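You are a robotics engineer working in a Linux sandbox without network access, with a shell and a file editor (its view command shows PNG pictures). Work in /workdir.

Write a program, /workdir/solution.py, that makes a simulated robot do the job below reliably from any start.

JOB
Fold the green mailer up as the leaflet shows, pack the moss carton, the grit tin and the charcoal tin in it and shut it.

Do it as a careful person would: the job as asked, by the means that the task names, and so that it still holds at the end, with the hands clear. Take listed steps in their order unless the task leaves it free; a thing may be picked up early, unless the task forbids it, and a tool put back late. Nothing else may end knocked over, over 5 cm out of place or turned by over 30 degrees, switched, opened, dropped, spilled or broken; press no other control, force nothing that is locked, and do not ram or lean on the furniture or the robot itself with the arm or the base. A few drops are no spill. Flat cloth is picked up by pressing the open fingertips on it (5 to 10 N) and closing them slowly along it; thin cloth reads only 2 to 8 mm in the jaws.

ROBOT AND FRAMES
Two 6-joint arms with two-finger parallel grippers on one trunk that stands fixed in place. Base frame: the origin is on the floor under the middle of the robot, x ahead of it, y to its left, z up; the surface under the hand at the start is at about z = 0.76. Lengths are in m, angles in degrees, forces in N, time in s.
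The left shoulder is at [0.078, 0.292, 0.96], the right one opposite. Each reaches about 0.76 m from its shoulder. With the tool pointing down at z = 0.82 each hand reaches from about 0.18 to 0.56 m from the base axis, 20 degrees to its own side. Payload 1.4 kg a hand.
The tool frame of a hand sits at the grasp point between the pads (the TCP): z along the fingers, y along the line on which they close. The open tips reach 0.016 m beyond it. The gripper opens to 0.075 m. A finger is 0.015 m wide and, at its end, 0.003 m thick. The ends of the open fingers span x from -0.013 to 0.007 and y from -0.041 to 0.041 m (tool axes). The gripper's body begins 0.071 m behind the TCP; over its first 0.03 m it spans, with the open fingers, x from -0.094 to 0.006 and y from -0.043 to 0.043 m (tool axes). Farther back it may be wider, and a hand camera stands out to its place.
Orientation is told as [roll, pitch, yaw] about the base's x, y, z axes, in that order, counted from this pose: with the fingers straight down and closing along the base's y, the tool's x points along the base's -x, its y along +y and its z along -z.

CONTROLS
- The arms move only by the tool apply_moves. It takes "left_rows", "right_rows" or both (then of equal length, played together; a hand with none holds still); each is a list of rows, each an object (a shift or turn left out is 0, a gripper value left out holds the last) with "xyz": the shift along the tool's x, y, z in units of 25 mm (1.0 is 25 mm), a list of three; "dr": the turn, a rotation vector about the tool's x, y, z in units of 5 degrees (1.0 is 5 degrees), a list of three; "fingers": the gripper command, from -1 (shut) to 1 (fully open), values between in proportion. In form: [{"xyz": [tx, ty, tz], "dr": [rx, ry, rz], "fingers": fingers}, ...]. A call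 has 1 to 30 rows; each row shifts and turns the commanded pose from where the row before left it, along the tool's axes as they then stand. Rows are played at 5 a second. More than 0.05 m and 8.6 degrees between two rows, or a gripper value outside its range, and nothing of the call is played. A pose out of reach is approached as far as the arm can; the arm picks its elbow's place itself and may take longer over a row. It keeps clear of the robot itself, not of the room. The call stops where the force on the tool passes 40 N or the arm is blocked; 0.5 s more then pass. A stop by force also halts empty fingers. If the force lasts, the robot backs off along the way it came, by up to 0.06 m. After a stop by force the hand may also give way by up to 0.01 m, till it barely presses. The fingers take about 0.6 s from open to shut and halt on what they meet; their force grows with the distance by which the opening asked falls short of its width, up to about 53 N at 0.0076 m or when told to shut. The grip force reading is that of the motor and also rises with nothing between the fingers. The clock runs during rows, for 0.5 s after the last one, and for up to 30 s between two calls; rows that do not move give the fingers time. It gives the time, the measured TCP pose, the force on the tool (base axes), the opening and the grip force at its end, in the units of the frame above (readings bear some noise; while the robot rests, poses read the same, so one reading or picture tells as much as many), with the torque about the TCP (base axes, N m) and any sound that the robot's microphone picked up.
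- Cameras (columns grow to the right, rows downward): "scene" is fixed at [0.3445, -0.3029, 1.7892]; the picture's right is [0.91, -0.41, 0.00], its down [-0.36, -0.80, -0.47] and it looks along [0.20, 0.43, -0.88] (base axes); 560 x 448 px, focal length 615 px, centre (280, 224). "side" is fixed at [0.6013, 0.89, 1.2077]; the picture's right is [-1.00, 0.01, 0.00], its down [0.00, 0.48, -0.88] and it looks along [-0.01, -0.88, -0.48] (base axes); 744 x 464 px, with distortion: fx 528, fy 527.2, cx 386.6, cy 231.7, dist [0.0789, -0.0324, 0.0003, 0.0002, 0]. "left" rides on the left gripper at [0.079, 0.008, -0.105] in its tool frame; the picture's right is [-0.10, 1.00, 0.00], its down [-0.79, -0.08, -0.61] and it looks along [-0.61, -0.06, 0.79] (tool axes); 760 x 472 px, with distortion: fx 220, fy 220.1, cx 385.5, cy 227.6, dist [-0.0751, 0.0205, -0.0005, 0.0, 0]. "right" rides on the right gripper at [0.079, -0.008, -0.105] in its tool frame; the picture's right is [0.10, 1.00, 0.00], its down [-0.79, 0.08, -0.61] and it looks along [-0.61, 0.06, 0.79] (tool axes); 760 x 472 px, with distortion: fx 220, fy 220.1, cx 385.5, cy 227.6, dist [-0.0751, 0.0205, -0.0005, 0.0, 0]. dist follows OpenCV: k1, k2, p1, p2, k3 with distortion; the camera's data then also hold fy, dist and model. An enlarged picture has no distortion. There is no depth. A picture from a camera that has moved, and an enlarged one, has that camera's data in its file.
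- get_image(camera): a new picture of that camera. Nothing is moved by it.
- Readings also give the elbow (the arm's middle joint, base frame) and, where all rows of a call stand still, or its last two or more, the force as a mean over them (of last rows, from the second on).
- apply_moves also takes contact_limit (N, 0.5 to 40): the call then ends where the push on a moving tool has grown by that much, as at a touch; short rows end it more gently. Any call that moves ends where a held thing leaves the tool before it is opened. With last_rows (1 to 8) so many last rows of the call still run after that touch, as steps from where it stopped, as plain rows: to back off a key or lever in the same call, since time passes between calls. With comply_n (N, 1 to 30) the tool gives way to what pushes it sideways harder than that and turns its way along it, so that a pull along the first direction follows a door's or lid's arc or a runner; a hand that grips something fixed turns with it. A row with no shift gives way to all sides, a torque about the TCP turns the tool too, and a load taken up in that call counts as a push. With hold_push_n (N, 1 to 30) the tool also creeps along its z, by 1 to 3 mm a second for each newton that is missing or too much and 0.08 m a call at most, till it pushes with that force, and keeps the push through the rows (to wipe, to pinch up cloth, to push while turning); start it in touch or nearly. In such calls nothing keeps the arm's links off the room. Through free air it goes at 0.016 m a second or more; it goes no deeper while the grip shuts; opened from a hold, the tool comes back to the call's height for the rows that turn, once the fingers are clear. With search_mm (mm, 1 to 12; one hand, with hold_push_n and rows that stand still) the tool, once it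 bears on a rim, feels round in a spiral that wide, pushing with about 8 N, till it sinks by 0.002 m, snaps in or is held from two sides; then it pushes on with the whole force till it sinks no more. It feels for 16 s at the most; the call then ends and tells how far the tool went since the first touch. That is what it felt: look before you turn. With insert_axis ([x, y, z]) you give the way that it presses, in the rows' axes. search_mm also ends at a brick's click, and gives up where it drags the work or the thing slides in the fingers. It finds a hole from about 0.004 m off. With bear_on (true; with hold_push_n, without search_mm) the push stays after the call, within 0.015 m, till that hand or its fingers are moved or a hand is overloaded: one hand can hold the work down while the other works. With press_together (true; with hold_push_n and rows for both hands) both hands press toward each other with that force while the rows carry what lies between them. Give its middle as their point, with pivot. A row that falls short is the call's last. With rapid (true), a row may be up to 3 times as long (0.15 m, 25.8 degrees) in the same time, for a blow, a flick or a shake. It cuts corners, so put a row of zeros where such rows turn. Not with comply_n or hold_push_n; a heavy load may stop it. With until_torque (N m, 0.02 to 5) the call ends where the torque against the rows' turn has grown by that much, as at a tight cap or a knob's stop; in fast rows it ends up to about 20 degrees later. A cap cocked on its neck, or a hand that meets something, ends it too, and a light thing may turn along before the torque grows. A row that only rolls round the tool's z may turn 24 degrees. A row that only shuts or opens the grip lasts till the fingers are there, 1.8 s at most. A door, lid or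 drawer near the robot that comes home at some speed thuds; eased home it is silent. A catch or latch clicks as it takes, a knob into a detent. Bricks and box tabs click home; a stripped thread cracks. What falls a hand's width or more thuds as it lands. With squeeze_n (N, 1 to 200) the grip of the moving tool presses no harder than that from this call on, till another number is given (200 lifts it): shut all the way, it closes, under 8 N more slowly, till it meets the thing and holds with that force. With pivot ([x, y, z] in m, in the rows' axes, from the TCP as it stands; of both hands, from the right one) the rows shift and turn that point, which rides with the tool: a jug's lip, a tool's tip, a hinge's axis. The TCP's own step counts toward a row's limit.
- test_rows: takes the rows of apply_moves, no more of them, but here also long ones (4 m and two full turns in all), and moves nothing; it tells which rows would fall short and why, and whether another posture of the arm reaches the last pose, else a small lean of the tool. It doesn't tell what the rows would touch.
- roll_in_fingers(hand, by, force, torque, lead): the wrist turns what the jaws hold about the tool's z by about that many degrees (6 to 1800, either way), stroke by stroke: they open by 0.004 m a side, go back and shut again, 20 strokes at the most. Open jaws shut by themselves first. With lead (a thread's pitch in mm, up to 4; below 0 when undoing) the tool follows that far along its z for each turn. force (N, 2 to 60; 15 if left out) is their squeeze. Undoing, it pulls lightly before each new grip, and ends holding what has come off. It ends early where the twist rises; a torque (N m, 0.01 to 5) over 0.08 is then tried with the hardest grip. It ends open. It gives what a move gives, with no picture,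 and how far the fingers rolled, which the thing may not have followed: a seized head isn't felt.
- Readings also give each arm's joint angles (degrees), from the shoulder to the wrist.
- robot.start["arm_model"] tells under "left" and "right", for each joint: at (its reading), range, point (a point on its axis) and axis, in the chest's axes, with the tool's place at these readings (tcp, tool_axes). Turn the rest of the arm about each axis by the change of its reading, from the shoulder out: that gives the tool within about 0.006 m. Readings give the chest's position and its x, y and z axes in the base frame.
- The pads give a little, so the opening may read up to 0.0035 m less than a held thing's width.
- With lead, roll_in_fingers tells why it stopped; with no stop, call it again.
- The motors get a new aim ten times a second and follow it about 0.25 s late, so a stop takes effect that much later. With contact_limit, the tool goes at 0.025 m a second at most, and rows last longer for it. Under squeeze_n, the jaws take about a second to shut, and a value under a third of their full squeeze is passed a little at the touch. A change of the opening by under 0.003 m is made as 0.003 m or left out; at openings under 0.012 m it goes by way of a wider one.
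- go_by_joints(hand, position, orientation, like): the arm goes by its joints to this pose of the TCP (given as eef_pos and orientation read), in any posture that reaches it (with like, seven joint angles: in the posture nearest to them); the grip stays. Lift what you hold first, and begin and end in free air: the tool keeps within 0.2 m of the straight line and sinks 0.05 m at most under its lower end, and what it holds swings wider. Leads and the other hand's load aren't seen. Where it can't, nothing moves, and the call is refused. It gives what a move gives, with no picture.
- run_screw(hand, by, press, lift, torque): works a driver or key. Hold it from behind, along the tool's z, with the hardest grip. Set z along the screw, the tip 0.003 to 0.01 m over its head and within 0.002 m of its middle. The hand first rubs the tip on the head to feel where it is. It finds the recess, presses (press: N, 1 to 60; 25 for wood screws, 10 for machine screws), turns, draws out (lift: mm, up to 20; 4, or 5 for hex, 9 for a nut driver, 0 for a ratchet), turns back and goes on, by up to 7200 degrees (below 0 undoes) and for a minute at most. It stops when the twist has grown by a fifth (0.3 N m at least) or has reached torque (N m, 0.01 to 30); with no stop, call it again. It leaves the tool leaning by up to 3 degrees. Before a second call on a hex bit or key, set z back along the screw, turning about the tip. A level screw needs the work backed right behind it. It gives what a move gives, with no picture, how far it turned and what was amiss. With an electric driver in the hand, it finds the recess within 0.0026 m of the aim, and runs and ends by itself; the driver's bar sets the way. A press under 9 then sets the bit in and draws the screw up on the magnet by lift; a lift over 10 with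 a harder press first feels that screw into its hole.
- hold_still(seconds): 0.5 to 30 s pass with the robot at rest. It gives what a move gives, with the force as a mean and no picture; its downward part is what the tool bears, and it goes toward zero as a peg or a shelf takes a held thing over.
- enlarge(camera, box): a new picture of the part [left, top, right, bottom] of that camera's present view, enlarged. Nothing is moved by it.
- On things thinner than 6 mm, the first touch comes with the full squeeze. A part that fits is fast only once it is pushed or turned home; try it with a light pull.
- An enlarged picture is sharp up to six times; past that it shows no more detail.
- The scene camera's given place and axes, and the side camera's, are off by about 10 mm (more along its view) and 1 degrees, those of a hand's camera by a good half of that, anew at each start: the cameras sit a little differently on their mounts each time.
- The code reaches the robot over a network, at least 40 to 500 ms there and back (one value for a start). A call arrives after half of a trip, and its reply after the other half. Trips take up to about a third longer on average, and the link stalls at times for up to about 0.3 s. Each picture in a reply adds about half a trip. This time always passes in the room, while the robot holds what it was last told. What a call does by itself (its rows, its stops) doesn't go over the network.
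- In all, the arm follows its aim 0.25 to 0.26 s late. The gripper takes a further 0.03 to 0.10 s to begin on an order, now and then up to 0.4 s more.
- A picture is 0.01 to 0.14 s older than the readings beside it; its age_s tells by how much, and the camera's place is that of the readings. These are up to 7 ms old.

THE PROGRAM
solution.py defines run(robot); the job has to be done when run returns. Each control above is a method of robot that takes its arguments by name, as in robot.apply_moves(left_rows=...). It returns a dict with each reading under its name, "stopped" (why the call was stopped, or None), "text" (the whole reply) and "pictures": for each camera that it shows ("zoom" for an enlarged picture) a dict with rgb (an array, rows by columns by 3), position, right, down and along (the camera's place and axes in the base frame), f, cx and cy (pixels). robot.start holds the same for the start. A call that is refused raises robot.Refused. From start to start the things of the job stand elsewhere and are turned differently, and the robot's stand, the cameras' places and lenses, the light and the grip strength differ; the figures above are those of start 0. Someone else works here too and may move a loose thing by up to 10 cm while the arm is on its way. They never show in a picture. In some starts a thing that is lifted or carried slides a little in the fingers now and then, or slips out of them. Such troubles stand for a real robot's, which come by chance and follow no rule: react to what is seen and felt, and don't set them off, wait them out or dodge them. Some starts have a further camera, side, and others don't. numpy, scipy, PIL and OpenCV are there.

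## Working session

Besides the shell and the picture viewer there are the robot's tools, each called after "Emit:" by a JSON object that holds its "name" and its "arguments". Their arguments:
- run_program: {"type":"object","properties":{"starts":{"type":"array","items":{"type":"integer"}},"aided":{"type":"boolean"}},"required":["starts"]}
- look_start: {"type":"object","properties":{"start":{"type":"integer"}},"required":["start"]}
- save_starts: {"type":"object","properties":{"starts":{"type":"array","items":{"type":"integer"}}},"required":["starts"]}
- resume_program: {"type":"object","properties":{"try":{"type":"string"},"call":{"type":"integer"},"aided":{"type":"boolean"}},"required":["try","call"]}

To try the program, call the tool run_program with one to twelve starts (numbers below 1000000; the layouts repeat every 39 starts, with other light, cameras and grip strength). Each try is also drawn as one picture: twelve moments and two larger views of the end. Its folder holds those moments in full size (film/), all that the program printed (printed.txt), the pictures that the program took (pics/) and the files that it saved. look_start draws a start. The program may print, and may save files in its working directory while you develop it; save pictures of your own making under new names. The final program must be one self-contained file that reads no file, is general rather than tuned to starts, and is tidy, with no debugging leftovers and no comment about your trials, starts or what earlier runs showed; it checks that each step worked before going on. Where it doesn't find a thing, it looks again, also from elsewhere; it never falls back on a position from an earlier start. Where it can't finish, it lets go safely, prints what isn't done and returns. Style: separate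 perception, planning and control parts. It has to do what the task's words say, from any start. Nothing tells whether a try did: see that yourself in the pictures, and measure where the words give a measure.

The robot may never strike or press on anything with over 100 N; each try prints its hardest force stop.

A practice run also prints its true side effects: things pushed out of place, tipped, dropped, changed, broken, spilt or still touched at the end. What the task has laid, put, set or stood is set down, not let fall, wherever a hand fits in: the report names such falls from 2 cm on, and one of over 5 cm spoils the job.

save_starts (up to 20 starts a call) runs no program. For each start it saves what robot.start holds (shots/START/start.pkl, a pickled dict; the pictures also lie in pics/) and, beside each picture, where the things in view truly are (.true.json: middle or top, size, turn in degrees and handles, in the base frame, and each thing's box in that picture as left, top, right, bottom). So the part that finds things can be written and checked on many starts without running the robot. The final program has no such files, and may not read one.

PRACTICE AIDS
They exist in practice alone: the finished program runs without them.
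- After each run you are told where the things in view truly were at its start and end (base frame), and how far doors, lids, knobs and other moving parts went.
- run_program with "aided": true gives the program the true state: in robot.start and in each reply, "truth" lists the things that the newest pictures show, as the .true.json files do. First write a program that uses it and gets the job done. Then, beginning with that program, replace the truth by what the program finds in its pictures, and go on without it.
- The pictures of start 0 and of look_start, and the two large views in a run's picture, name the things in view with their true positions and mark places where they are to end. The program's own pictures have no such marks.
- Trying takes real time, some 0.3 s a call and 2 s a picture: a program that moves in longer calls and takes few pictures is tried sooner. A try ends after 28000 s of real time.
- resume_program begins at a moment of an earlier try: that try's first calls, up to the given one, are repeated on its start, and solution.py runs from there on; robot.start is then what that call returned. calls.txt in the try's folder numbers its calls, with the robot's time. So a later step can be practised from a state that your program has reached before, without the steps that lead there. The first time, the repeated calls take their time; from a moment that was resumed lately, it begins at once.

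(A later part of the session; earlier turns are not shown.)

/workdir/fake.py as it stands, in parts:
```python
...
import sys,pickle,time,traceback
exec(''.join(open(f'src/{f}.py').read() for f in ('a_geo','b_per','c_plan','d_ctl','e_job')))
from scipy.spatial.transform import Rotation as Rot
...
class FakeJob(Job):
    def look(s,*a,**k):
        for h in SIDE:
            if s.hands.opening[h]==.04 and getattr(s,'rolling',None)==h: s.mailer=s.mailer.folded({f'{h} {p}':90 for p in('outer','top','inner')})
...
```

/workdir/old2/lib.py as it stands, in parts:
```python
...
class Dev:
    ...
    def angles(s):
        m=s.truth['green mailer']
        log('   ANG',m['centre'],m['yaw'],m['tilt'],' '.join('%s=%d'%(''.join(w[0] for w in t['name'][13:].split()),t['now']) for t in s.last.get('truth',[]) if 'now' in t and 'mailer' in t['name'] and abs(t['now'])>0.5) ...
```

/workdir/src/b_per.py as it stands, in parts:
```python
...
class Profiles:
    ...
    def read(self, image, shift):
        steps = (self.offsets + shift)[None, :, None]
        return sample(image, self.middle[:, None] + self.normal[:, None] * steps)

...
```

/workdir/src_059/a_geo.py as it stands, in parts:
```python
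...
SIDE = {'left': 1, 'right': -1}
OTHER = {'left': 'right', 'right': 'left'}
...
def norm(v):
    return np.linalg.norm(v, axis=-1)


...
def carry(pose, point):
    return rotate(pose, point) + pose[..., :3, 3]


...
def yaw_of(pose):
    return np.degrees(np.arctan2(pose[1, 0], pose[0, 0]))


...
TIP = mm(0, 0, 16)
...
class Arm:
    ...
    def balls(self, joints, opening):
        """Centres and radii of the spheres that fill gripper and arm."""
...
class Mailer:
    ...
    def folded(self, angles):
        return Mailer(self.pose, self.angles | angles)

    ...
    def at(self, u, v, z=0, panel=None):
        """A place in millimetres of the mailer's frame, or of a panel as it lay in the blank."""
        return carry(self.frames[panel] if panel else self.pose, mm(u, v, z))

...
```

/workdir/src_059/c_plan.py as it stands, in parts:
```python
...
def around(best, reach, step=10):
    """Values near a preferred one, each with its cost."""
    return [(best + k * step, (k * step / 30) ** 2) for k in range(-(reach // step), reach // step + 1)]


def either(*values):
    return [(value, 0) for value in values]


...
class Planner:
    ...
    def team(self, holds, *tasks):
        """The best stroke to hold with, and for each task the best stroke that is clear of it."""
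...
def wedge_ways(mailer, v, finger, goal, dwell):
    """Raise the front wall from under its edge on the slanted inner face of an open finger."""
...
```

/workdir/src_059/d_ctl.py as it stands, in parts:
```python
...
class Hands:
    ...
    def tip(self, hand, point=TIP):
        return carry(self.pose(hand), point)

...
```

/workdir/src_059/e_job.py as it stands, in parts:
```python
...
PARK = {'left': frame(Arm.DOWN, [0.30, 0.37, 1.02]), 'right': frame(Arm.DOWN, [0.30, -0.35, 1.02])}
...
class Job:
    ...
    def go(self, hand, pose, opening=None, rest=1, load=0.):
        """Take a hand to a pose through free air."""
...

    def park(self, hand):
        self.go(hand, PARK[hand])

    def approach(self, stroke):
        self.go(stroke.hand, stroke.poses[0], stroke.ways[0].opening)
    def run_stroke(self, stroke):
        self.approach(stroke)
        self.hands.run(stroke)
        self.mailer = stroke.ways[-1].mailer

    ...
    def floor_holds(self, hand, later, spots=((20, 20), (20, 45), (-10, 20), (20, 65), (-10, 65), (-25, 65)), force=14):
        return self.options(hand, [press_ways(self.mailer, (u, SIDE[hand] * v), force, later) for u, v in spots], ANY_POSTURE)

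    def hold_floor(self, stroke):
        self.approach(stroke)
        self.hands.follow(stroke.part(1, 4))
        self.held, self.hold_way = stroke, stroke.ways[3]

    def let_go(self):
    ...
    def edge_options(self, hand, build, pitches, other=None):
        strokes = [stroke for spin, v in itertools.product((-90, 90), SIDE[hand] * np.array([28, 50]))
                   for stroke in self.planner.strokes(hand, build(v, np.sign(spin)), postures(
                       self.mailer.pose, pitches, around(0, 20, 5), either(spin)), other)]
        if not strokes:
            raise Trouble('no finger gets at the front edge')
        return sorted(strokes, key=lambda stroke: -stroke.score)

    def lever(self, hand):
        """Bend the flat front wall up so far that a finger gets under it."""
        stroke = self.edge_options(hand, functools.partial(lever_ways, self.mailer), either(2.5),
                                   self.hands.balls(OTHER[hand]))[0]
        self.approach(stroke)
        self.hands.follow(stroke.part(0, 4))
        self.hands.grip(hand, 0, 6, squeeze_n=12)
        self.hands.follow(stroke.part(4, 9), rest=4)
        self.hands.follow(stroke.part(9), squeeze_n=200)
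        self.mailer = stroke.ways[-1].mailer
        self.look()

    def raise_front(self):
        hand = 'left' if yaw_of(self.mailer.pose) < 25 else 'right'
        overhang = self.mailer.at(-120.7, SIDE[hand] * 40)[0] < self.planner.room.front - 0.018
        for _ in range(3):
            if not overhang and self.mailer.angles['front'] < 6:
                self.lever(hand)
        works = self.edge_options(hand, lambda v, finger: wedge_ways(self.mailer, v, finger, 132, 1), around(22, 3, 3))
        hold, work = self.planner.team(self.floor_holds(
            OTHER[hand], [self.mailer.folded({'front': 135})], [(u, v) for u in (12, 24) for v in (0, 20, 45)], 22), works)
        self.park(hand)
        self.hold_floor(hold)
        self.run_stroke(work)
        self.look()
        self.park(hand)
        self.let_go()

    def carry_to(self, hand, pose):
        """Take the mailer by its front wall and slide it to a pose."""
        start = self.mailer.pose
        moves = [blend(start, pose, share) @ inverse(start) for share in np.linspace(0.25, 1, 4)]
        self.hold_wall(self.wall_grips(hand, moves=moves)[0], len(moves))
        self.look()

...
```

View /workdir/a.png

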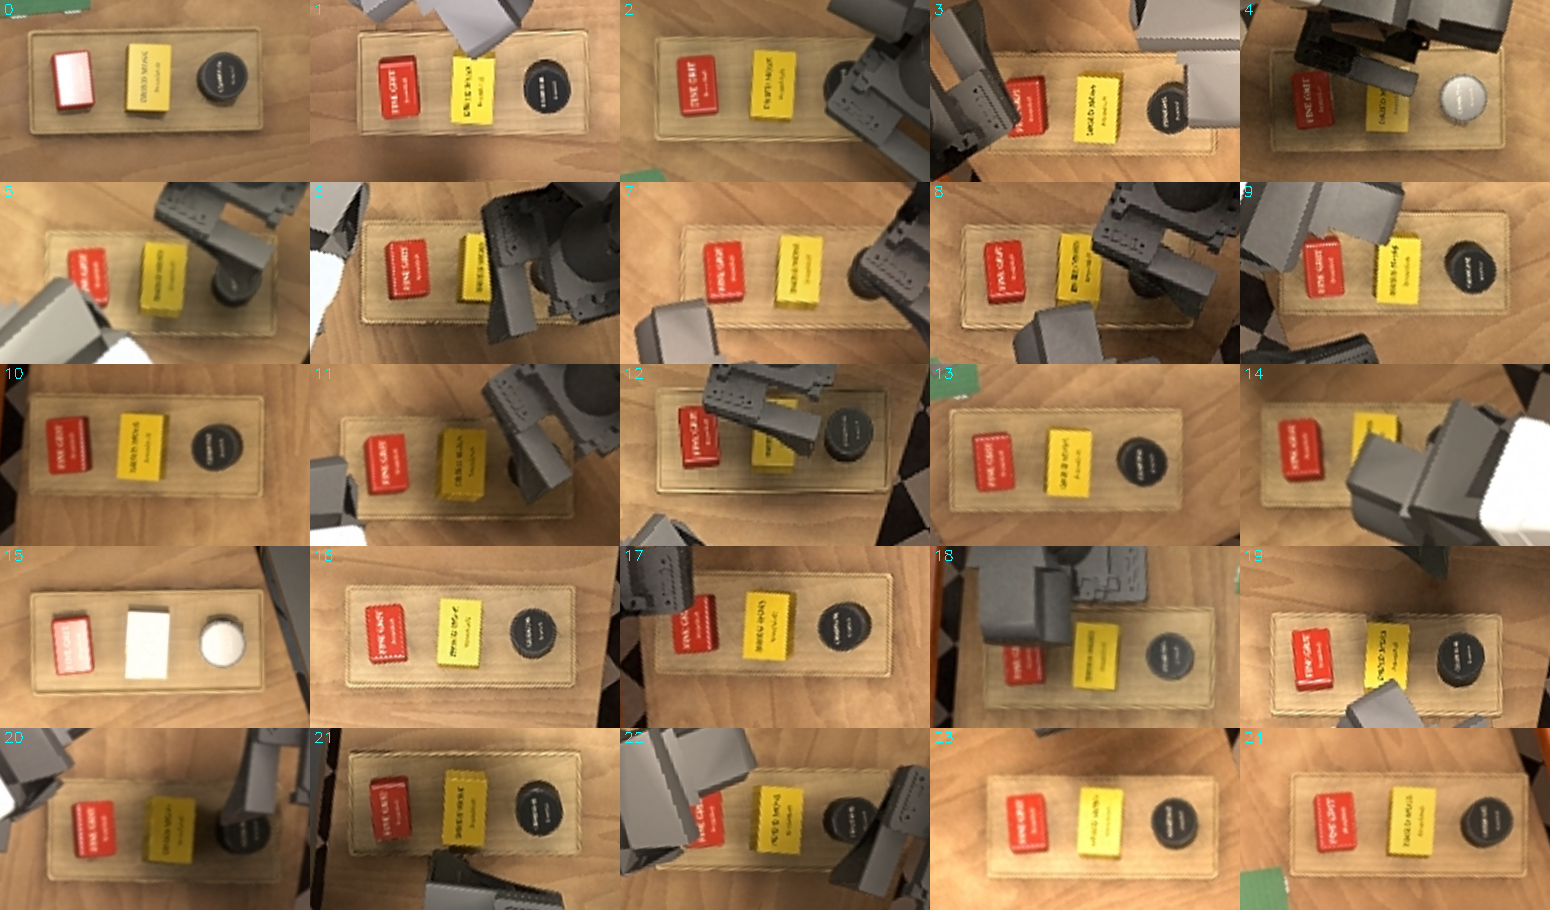

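```bash
cd /workdir && sed -i "s/('a_geo','b_per','c_plan','d_ctl','e_job')/('a_geo','b_per','b_per2','c_plan','d_ctl','e_job')/" fake.py && python3 - <<'E'
s=open('src/e_job.py').read()
a=s.index("    def raise_front(self):"); b=s.index("    def carry_to(")
s=s[:a]+'''    def wedge_team(self, hand, force):
        works = self.edge_options(hand, lambda v, finger: wedge_ways(self.mailer, v, finger, 132, 1), around(22, 3, 3))
        spots = [(u, v) for u in (12, 24) for v in (0, 20, 45)]
        return self.planner.team(self.floor_holds(OTHER[hand], [self.mailer.folded({'front': 135})], spots, force), works)

    def first_of(self, *plans):
        """The result of the first plan that can be made."""
        for plan in plans[:-1]:
            try:
                return plan()
            except Trouble:
                pass
        return plans[-1]()

    def raise_front(self):
        self.park('left')
        hands = ['left', 'right'][::1 if yaw_of(self.mailer.pose) < 25 else -1]
        overhang = self.mailer.at(-120.7, SIDE[hands[0]] * 40)[0] < self.planner.room.front - 0.018
        for _ in range(3):
            if not overhang and self.mailer.angles['front'] < 6:
                self.lever(hands)
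        hold, work = self.first_of(*(functools.partial(self.wedge_team, hand, force) for force in (22, 17, 13) for hand in hands))
        for hand in SIDE:
            self.park(hand)
        self.hold_floor(hold)
        self.run_stroke(work)
        self.look()
        self.park(work.hand)
        self.let_go()

'''+s[b:]
s=s.replace('''    def lever(self, hand):
        """Bend the flat front wall up so far that a finger gets under it."""
        stroke = self.edge_options(hand, functools.partial(lever_ways, self.mailer), either(2.5),
                                   self.hands.balls(OTHER[hand]))[0]
''','''    def lever(self, hands):
        """Bend the flat front wall up so far that a finger gets under it."""
        stroke = self.first_of(*(functools.partial(self.edge_options, hand, functools.partial(lever_ways, self.mailer), either(2.5),
                                   self.hands.balls(OTHER[hand])) for hand in hands))[0]
        hand = stroke.hand
''')
s=s.replace('''    def park(self, hand):
        self.go(hand, PARK[hand])
''','''    def park(self, hand):
        if norm(self.hands.tip(hand) - carry(PARK[hand], TIP)) > 0.03:
            self.go(hand, PARK[hand])
''')
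open('src/e_job.py','w').write(s)
E
time ./fall
```

```text
0 [431.  90.] 681s lo17 rf10 so14 rb-4 overbend 1 le-2 re-2 rs5 ro-5 ls6 lo-5 pack -8 tuck 1 rw2 lw-5 shut 4
2 [410. -55.] 397s lo20 rf9 so23 rb5 overbend 1 le-2 re-4 rs6 ro-5 ls6 lo-5 pack FAILED the moss carton is out of reach @['pack', 'pack_good']
4 [410. -55.] 402s lo19 rf1 so23 rb5 overbend 1 le-2 re-4 rs6 ro-5 ls6 lo-5 pack FAILED the moss carton is out of reach @['pack', 'pack_good']
6 [392. 225.] 85s lo21 rf4 so9 raise_back FAILED the left hand cannot get at the mailer @['raise_back', 'options']
8 [410. -55.] 421s lo18 rf8 so23 rb5 overbend 1 le-2 re-4 rs6 ro-5 ls6 lo-5 pack FAILED the grit tin is out of reach @['pack', 'pack_good']
10 [410. -45.] 688s lo21 rf1 so23 rb3 overbend 1 le-2 re-4 rs5 ro-5 ls6 lo-5 pack -8 tuck 0 rw12 lw-5 shut 11
12 [410.  -0.] 688s lo21 rf1 so10 rb3 overbend 1 le-2 re-4 rs6 ro-5 ls6 lo-5 pack -8 tuck 1 rw3 lw-4 shut 10
14 [410. -55.] 419s lo18 rf9 so23 rb5 overbend 1 le-3 re-2 rs6 ro-5 ls6 lo-5 pack FAILED the grit tin is out of reach @['pack', 'pack_good']
16 [410.  60.] 688s lo21 rf8 so10 rb-0 overbend 1 le-2 re-4 rs5 ro-5 ls6 lo-5 pack -8 tuck -0 rw0 lw-4 shut 9
18 [410. -55.] 682s lo21 rf7 so23 rb4 overbend 1 le-2 re-2 rs6 ro-5 ls6 lo-5 pack -8 tuck 1 rw12 lw-5 shut 11
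20 [410. -15.] 395s lo21 rf3 so23 rb-2 overbend 1 le-2 re-2 rs8 ro-5 ls7 lo-5 pack FAILED the moss carton is out of reach @['pack', 'pack_good']
22 [410. -55.] 686s lo21 rf5 so23 rb1 overbend 1 le-2 re-2 rs8 ro-5 ls6 lo-5 pack -8 tuck 1 rw12 lw-4 shut 11
24 [410.  65.] 421s lo21 rf11 so19 rb1 overbend 1 le-2 re-2 rs6 ro-5 ls6 lo-5 pack FAILED the grit tin is out of reach @['pack', 'pack_good']
1 [400.  35.] 85s lo12 rf7 so23 raise_back FAILED the left hand cannot get at the mailer @['raise_back', 'options']
3 [410.  40.] 683s lo21 rf3 so23 rb2 overbend 1 le-2 re-3 rs6 ro-5 ls6 lo-5 pack -8 tuck -1 rw-0 lw-5 shut 8
5 [410.  95.] 700s lo21 rf9 so10 rb-6 overbend 1 le-4 re-3 rs6 ro-5 ls5 lo-5 pack -8 tuck 1 rw2 lw-5 shut 7
7 [410. -55.] 398s lo21 rf12 so9 rb3 overbend 1 le-2 re-4 rs6 ro-5 ls6 lo-5 pack FAILED the moss carton is out of reach @['pack', 'pack_good']
9 [410. -20.] 666s lo21 rf3 so23 rb3 overbend 1 le-2 re-2 rs6 ro-5 ls6 lo-5 pack -8 tuck 1 rw7 lw-4 shut 11
11 [410.  60.] 418s lo21 rf-2 so23 rb-3 overbend 1 le-2 re-2 rs6 ro-5 ls6 lo-5 pack FAILED the grit tin is out of reach @['pack', 'pack_good']
13 [410. 195.] 85s lo21 rf-1 so13 raise_back FAILED the left hand cannot get at the mailer @['raise_back', 'options']
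15 [396. 215.] 86s lo20 rf-1 so10 raise_back FAILED the left hand cannot get at the mailer @['raise_back', 'options']
17 [410.  70.] 674s lo99 rf10 so11 rb1 overbend 1 le-2 re-2 rs6 ro-5 ls6 lo-5 pack -8 tuck 0 rw1 lw-5 shut 9
19 [410. -55.] 691s lo18 rf3 so23 rb3 overbend 1 le-2 re-4 rs4 ro-5 ls6 lo-5 pack -8 tuck 1 rw12 lw-4 shut 11
21 [392.  85.] 85s lo21 rf9 so23 raise_back FAILED the left hand cannot get at the mailer @['raise_back', 'options']
23 [410. 110.] 694s lo21 rf9 so17 rb-6 overbend 1 le-2 re-2 rs6 ro-5 ls4 lo-5 pack -8 tuck 1 rw2 lw-4 shut 7
real	3m35.550s
user	6m1.268s
sys	0m2.801s
```

```bash
cd /workdir; wc -l src/*.py dev.py fake.py mk lg fall; cat src/a_geo.py
```

```text
   331 src/a_geo.py
   309 src/b_per.py
   189 src/b_per2.py
   577 src/c_plan.py
   157 src/d_ctl.py
   484 src/e_job.py
   107 dev.py
    70 fake.py
    10 mk
     3 lg
     3 fall
  2240 total
"""Fold the green mailer, pack the three goods in it and shut it.

Parts: geometry and models, perception, planning, control, and the job itself.
Lengths are in metres and angles in degrees. The mailer's own frame has its origin under the
middle of its floor, with u (x) toward the lid, v (y) to the left and z up.
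"""
import functools
import itertools
import re

import cv2
import numpy as np
from scipy.optimize import least_squares
from scipy.sparse.csgraph import dijkstra

# ======================================================================================
# Geometry and models
# ======================================================================================

SIDE = {'left': 1, 'right': -1}
OTHER = {'left': 'right', 'right': 'left'}
X, Y, Z = np.eye(3)
TABLE = 0.72
TABLE_WIDTH = 0.92
TRAY = np.array([0.13, 0.0575])
TRAY_FLOOR = 0.006
GOODS = {'moss carton': (0.072, 0.046, 0.020), 'grit tin': (0.062, 0.042, 0.019),
         'charcoal tin': (0.051, 0.051, 0.021)}


class Trouble(Exception):
    """A step could not be done."""


def mm(*values):
    return np.array(values, float) / 1000


def norm(v):
    return np.linalg.norm(v, axis=-1)


def unit(v):
    v = np.asarray(v, float)
    return v / np.maximum(norm(v), 1e-12)[..., None]


def sind(angle):
    return np.sin(np.radians(angle))


def cosd(angle):
    return np.cos(np.radians(angle))


def turn(axis, angle):
    """Rotation matrices about one axis, for an angle or an array of angles."""
    cross = np.cross(np.eye(3), unit(axis))
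    angle = np.asarray(angle, float)[..., None, None]
    return np.eye(3) + sind(angle) * cross + (1 - cosd(angle)) * (cross @ cross)


def frame(rotation=np.eye(3), place=np.zeros(3)):
    rotation, place = np.asarray(rotation), np.asarray(place)
    pose = np.zeros(np.broadcast_shapes(rotation.shape[:-2], place.shape[:-1]) + (4, 4))
    pose[..., :3, :3], pose[..., :3, 3], pose[..., 3, 3] = rotation, place, 1
    return pose


def rotate(rotation, vector):
    return (rotation[..., :3, :3] @ np.asarray(vector, float)[..., None])[..., 0]


def carry(pose, point):
    return rotate(pose, point) + pose[..., :3, 3]


def inverse(pose):
    back = np.swapaxes(pose[..., :3, :3], -1, -2)
    return frame(back, -rotate(back, pose[..., :3, 3]))


def hinge(point, axis, angle):
    """The motion that turns about a line."""
    rotation = turn(axis, angle)
    return frame(rotation, point - rotate(rotation, point))


def motion(shift_and_turn):
    """A pose from a shift and a rotation vector in degrees."""
    spin = np.asarray(shift_and_turn[3:], float)
    return frame(cv2.Rodrigues(np.radians(spin))[0], shift_and_turn[:3])


def difference(start, end):
    """The shift and rotation vector that lead from one pose to another, in the first's axes."""
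    step = inverse(start) @ end
    return np.r_[step[:3, 3], np.degrees(cv2.Rodrigues(step[:3, :3].copy())[0].ravel())]


def blend(start, end, share):
    return start @ motion(difference(start, end) * share)


def on_table(x, y, yaw):
    return frame(turn(Z, yaw), [x, y, TABLE])


def yaw_of(pose):
    return np.degrees(np.arctan2(pose[1, 0], pose[0, 0]))


def wrap(angle, period=360):
    return (angle + period / 2) % period - period / 2


def beads(start, end, radius, count):
    """A row of spheres (x, y, z, radius) in metres, from millimetres."""
    return np.c_[np.linspace(start, end, count), np.full(count, radius)] / 1000


TIP = mm(0, 0, 16)
PALM = mm(6, 0, -63)
WIDE = 0.075
FINGER_BALLS = np.array([
    (-4, 1.5, 14.5, 1.7), (4, 1.5, 14.5, 1.7), (4, 2, 6, 2.3), (-4, 2, 6, 2.3), (-12, 2, 6, 2.3),
    (3, 3, -4, 3.3), (-8, 3, -4, 3.3), (-19, 3, -4, 3.3), (1, 4, -16, 5), (-13, 4, -16, 5),
    (-27, 4, -16, 5), (-1, 6, -30, 7.5), (-19, 6, -30, 7.5), (-37, 6, -30, 7.5), (-3, 10, -45, 10),
    (-20, 10, -45, 10), (-37, 10, -45, 10), (-54, 10, -47, 10), (-4, 12, -59, 11),
    (-24, 12, -59, 11), (-44, 12, -59, 11), (-65, 12, -58, 11), (-85, 12, -61, 10)]) / 1000
HAND_BALLS = np.vstack([
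    *[beads([-82, y, -74], [-7, y, -74], 16, 4) for y in (-27, 0, 27)],
    beads([-44, 0, -140], [-44, 0, -95], 30, 3), beads([-83, 0, -97], [-83, 0, -97], 17, 1),
    beads([-10, 0, -122], [60, 0, -122], 9, 6), beads([85, 0, -121], [85, 0, -121], 21, 1)])
FINGERS = 2 * len(FINGER_BALLS)
GRIPPER = FINGERS + len(HAND_BALLS)


def gripper_balls(opening):
    """Spheres that fill the gripper, in the tool frame; the fingers come first."""
    finger = FINGER_BALLS + [0, opening / 2, 0, 0]
    return np.vstack([finger, finger * [1, -1, 1, 1], HAND_BALLS])


class Arm:
    """Kinematics of one arm, with the errors of its readings once they are measured."""

    LOW = np.array([-148, -88, 2, -88, 2, -118.])
    HIGH = np.array([173, 118, 175, 88, 178, 118.])
    DRAWN_AT = np.array([0, 0, 90, 90, 90, 0.])
    DOWN = np.diag([-1., 1, -1])
    STIFFNESS = np.radians([80, 80, 80, 10, 10, 10])  # N m per degree, seen by the readings
    SAG = np.array([0.06, 0.06, 0.08, 0.3, 0.3, 0.3])  # degrees per N m, not seen by them
    FRICTION = np.array([0.1, 0.3, 0.15, 0.15, 0.18, 0.2])  # degrees by which joints stick
    MASSES = ((1, mm(80, 0, 1100), 1.4), (2, mm(200, 0, 1284), 1.0), (3, mm(360, 0, 1250), 0.47),
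              (4, mm(325, 0, 1200), 0.4), (5, mm(315, 0, 1120), 0.7))
    LINK_BALLS = (
        (4, beads([325, 0, 1210], [325, 0, 1190], 32, 2)),
        (3, np.r_[beads([360, 0, 1275], [375, 0, 1240], 32, 2),
                  beads([375, 0, 1210], [400, 0, 1210], 38, 2)]),
        (2, np.r_[beads([325, -12, 1284], [325, 12, 1284], 36, 2),
                  beads([290, 0, 1284], [160, 0, 1284], 36, 4),
                  beads([120, 0, 1280], [80, 0, 1224], 45, 2)]),
        (1, beads([80, 0, 1224], [80, 0, 1066], 42, 4)))

    def __init__(self, hand):
        self.side = side = SIDE[hand]
        self.across = mm(0, 300 * side, 0)
        self.pivots = self.across + mm([60, 0, 919], [80, 0, 960], [80, 0, 1224], [325, 0, 1284],
                                       [325, 0, 1210], [325, 0, 1210])
        self.axes = np.array([-side * Z, Y, Y, Y, side * X, side * Z])
        self.flange = frame(self.DOWN, self.across + mm(281, 0, 1043.7))
        self.offsets = np.zeros(6)
        self.base = np.eye(4)
        self.mount = None

    def links(self, joints):
        poses, pose = [], np.eye(4)
        for i in range(6):
            pose = pose @ hinge(self.pivots[i], self.axes[i], joints[..., i] - self.DRAWN_AT[i])
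            poses.append(pose)
        return np.stack(poses, -3)

    def forward(self, joints):
        return self.links(joints)[..., 5, :, :] @ self.flange

    def solve(self, pose):
        """Joint angles of the ideal arm for tool poses; NaN where they are out of reach."""
        wrist = carry(pose, mm(-44, 0, -166.3)) - self.across - mm(60, 0, 960)
        heading = np.degrees(np.arctan2(wrist[..., 1], wrist[..., 0]))
        rotation = turn(Z, -heading) @ pose[..., :3, :3]
        pitch = np.degrees(np.arctan2(-rotation[..., 0, 2], -rotation[..., 2, 2]))
        roll = np.degrees(np.arcsin(np.clip(rotation[..., 1, 2], -1, 1)))
        rest = turn(X, -roll) @ turn(Y, -pitch) @ rotation @ self.DOWN
        spin = np.degrees(np.arctan2(rest[..., 1, 0], rest[..., 0, 0]))
        out = norm(wrist[..., :2]) - 0.02 + 0.074 * sind(pitch)
        up = wrist[..., 2] + 0.074 * cosd(pitch)
        upper, fore = 0.264, np.hypot(0.245, 0.06)
        cosine = (out ** 2 + up ** 2 - upper ** 2 - fore ** 2) / (2 * upper * fore)
        bend = np.arccos(np.where(abs(cosine) <= 1, cosine, np.nan))
        shoulder = np.degrees(np.arctan2(out, up)
                              - np.arctan2(fore * np.sin(bend), upper + fore * np.cos(bend)))
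        elbow = np.degrees(bend + np.arctan2(0.06, 0.245))
        return np.stack([-self.side * heading, shoulder, elbow, 180 + pitch - shoulder - elbow,
                         90 + self.side * roll, self.side * spin], -1)

    def torques(self, joints, force=np.zeros(3), point=TIP):
        """Joint torques of the arm's weight, and of a force on a point of the tool."""
        links = self.links(joints)
        pivots, axes = carry(links, self.pivots), rotate(links, self.axes)

        def moments(place, load):
            return (np.cross(place[..., None, :] - pivots, load[..., None, :]) * axes).sum(-1)

        weight = sum(moments(carry(links[..., i, :, :], centre + self.across), -9.81 * mass * Z)
                     * (np.arange(6) <= i) for i, centre, mass in self.MASSES)
        return weight, moments(carry(links[..., 5, :, :] @ self.flange, point), np.asarray(force))

    def true_joints(self, read_pose, force=np.zeros(3)):
        joints = self.solve(read_pose)
        return joints + self.offsets + self.SAG * sum(self.torques(joints, force))

    def true_pose(self, read_pose, force=np.zeros(3)):
        return self.base @ self.forward(self.true_joints(read_pose, force))

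    def joints_at(self, pose):
        return self.solve(inverse(self.base) @ pose)

    def motor_aim(self, pose, push=np.zeros(3), point=TIP):
        """The motors' aim that rests the tool at a true pose while it pushes with a force."""
        joints = self.joints_at(pose)
        weight, load = self.torques(joints, push, point)
        return joints - self.offsets - self.SAG * (weight - load) + load / self.STIFFNESS

    def exerted(self, aim, joints, point=TIP):
        """The force with which a point of the tool pushes, by how far the joints trail their aim."""
        levers = np.stack([self.torques(joints, axis, point)[1] for axis in np.eye(3)], 1)
        return np.linalg.lstsq(levers / (self.STIFFNESS * self.FRICTION)[:, None],
                               (aim - joints) / self.FRICTION, rcond=None)[0]

    def leeway(self, aim):
        """Degrees left to the nearest joint limit or to the stretched elbow."""
        room = np.minimum(aim - self.LOW, self.HIGH - aim).min(-1)
        return np.nan_to_num(np.minimum(room, (aim[..., 2] - 20) / 2), nan=-90)

    def balls(self, joints, opening):
        """Centres and radii of the spheres that fill gripper and arm."""
        links = self.base @ self.links(joints)
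        parts = [(links[..., 5, :, :] @ self.flange, gripper_balls(opening))]
        parts += [(links[..., i, :, :], balls + [*self.across, 0]) for i, balls in self.LINK_BALLS]
        centres = [balls[:, :3] @ np.swapaxes(pose[..., :3, :3], -1, -2) + pose[..., None, :3, 3]
                   for pose, balls in parts]
        return np.concatenate(centres, -2), np.concatenate([balls[:, 3] for _, balls in parts])


CARD = 0.003


class Panel:
    """A flat piece of the mailer: its parent, hinge and outline as they lie in the blank."""

    def __init__(self, parent, point, axis, outline):
        self.parent = parent
        self.point, self.axis = mm(*point, 0), np.array([*axis, 0.])
        self.outline = np.c_[mm(*outline), np.zeros(len(outline))]
        self.normals = np.cross(unit(np.roll(self.outline, -1, 0) - self.outline), Z)
        self.reach = (self.outline * self.normals).sum(1)

    def outside(self, points):
        """How far points, given in the panel's frame, lie beyond its outline."""
        return (points @ self.normals.T - self.reach).max(-1)


def mailer_panels():
    def band(u0, u1, v):
        return [(u0, -v), (u1, -v), (u1, v), (u0, v)]

    def strip(v0, v1, u0, u1):
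        return [(-u0, v0), (u0, v0), (u1, v1), (-u1, v1)]

    tuck = [(230.5, 77.5), (268, 77.5), (278, 74.5), (285, 67.5), (288, 58)]
    ear = [(60, 90), (118.8, 90), (117.2, 117), (103.6, 142.5), (63.5, 142.5), (60, 139)]
    wing = [(123.5, 83), (223, 83), (203.5, 137.7), (169, 137.7), (152.5, 126.3), (137.5, 113),
            (127.5, 98)]
    panels = {
        'floor': Panel(None, (0, 0), (1, 0), band(-56.5, 56.5, 93.3)),
        'front': Panel('floor', (-56.5, 0), (0, 1), band(-120.7, -56.5, 90)),
        'back': Panel('floor', (56.5, 0), (0, -1), band(56.5, 121.5, 90)),
        'lid': Panel('back', (121.5, 0), (0, -1), band(121.5, 230.5, 83)),
        'tuck': Panel('lid', (230.5, 0), (0, -1), [(u, -v) for u, v in tuck] + tuck[::-1])}
    paired = {
        'front ear': ('front', 90, [(-u, v) for u, v in ear[::-1]]),
        'back ear': ('back', 90, ear),
        'outer': ('floor', 93.3, strip(93.3, 158.3, 57.5, 57.5)),
        'top': ('outer', 158.3, strip(158.3, 165.2, 54, 54)),
        'inner': ('top', 165.2, strip(165.2, 227.6, 54, 50.6)),
        'wing': ('lid', 83, wing)}
    for hand, side in SIDE.items():
        for name, (parent, v, outline) in paired.items():
            panels[f'{hand} {name}'] = Panel(
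                f'{hand} {parent}' if parent in paired else parent, (0, side * v), (side, 0),
                [(u, side * w) for u, w in outline[::side]])
    return panels


PANELS = mailer_panels()


class Mailer:
    """The mailer's pose and the angles of its creases (0 is flat)."""

    def __init__(self, pose, angles=None):
        self.pose = pose
        self.angles = dict.fromkeys(list(PANELS)[1:], 0.) | (angles or {})
        self.frames = {'floor': pose @ frame(place=CARD / 2 * Z)}
        for name, angle in self.angles.items():
            panel = PANELS[name]
            self.frames[name] = self.frames[panel.parent] @ hinge(panel.point, panel.axis, angle)

    def folded(self, angles):
        return Mailer(self.pose, self.angles | angles)

    def moved(self, pose):
        return Mailer(pose, self.angles)

    def at(self, u, v, z=0, panel=None):
        """A place in millimetres of the mailer's frame, or of a panel as it lay in the blank."""
        return carry(self.frames[panel] if panel else self.pose, mm(u, v, z))

    def along(self, direction):
        return rotate(self.pose, direction)
```

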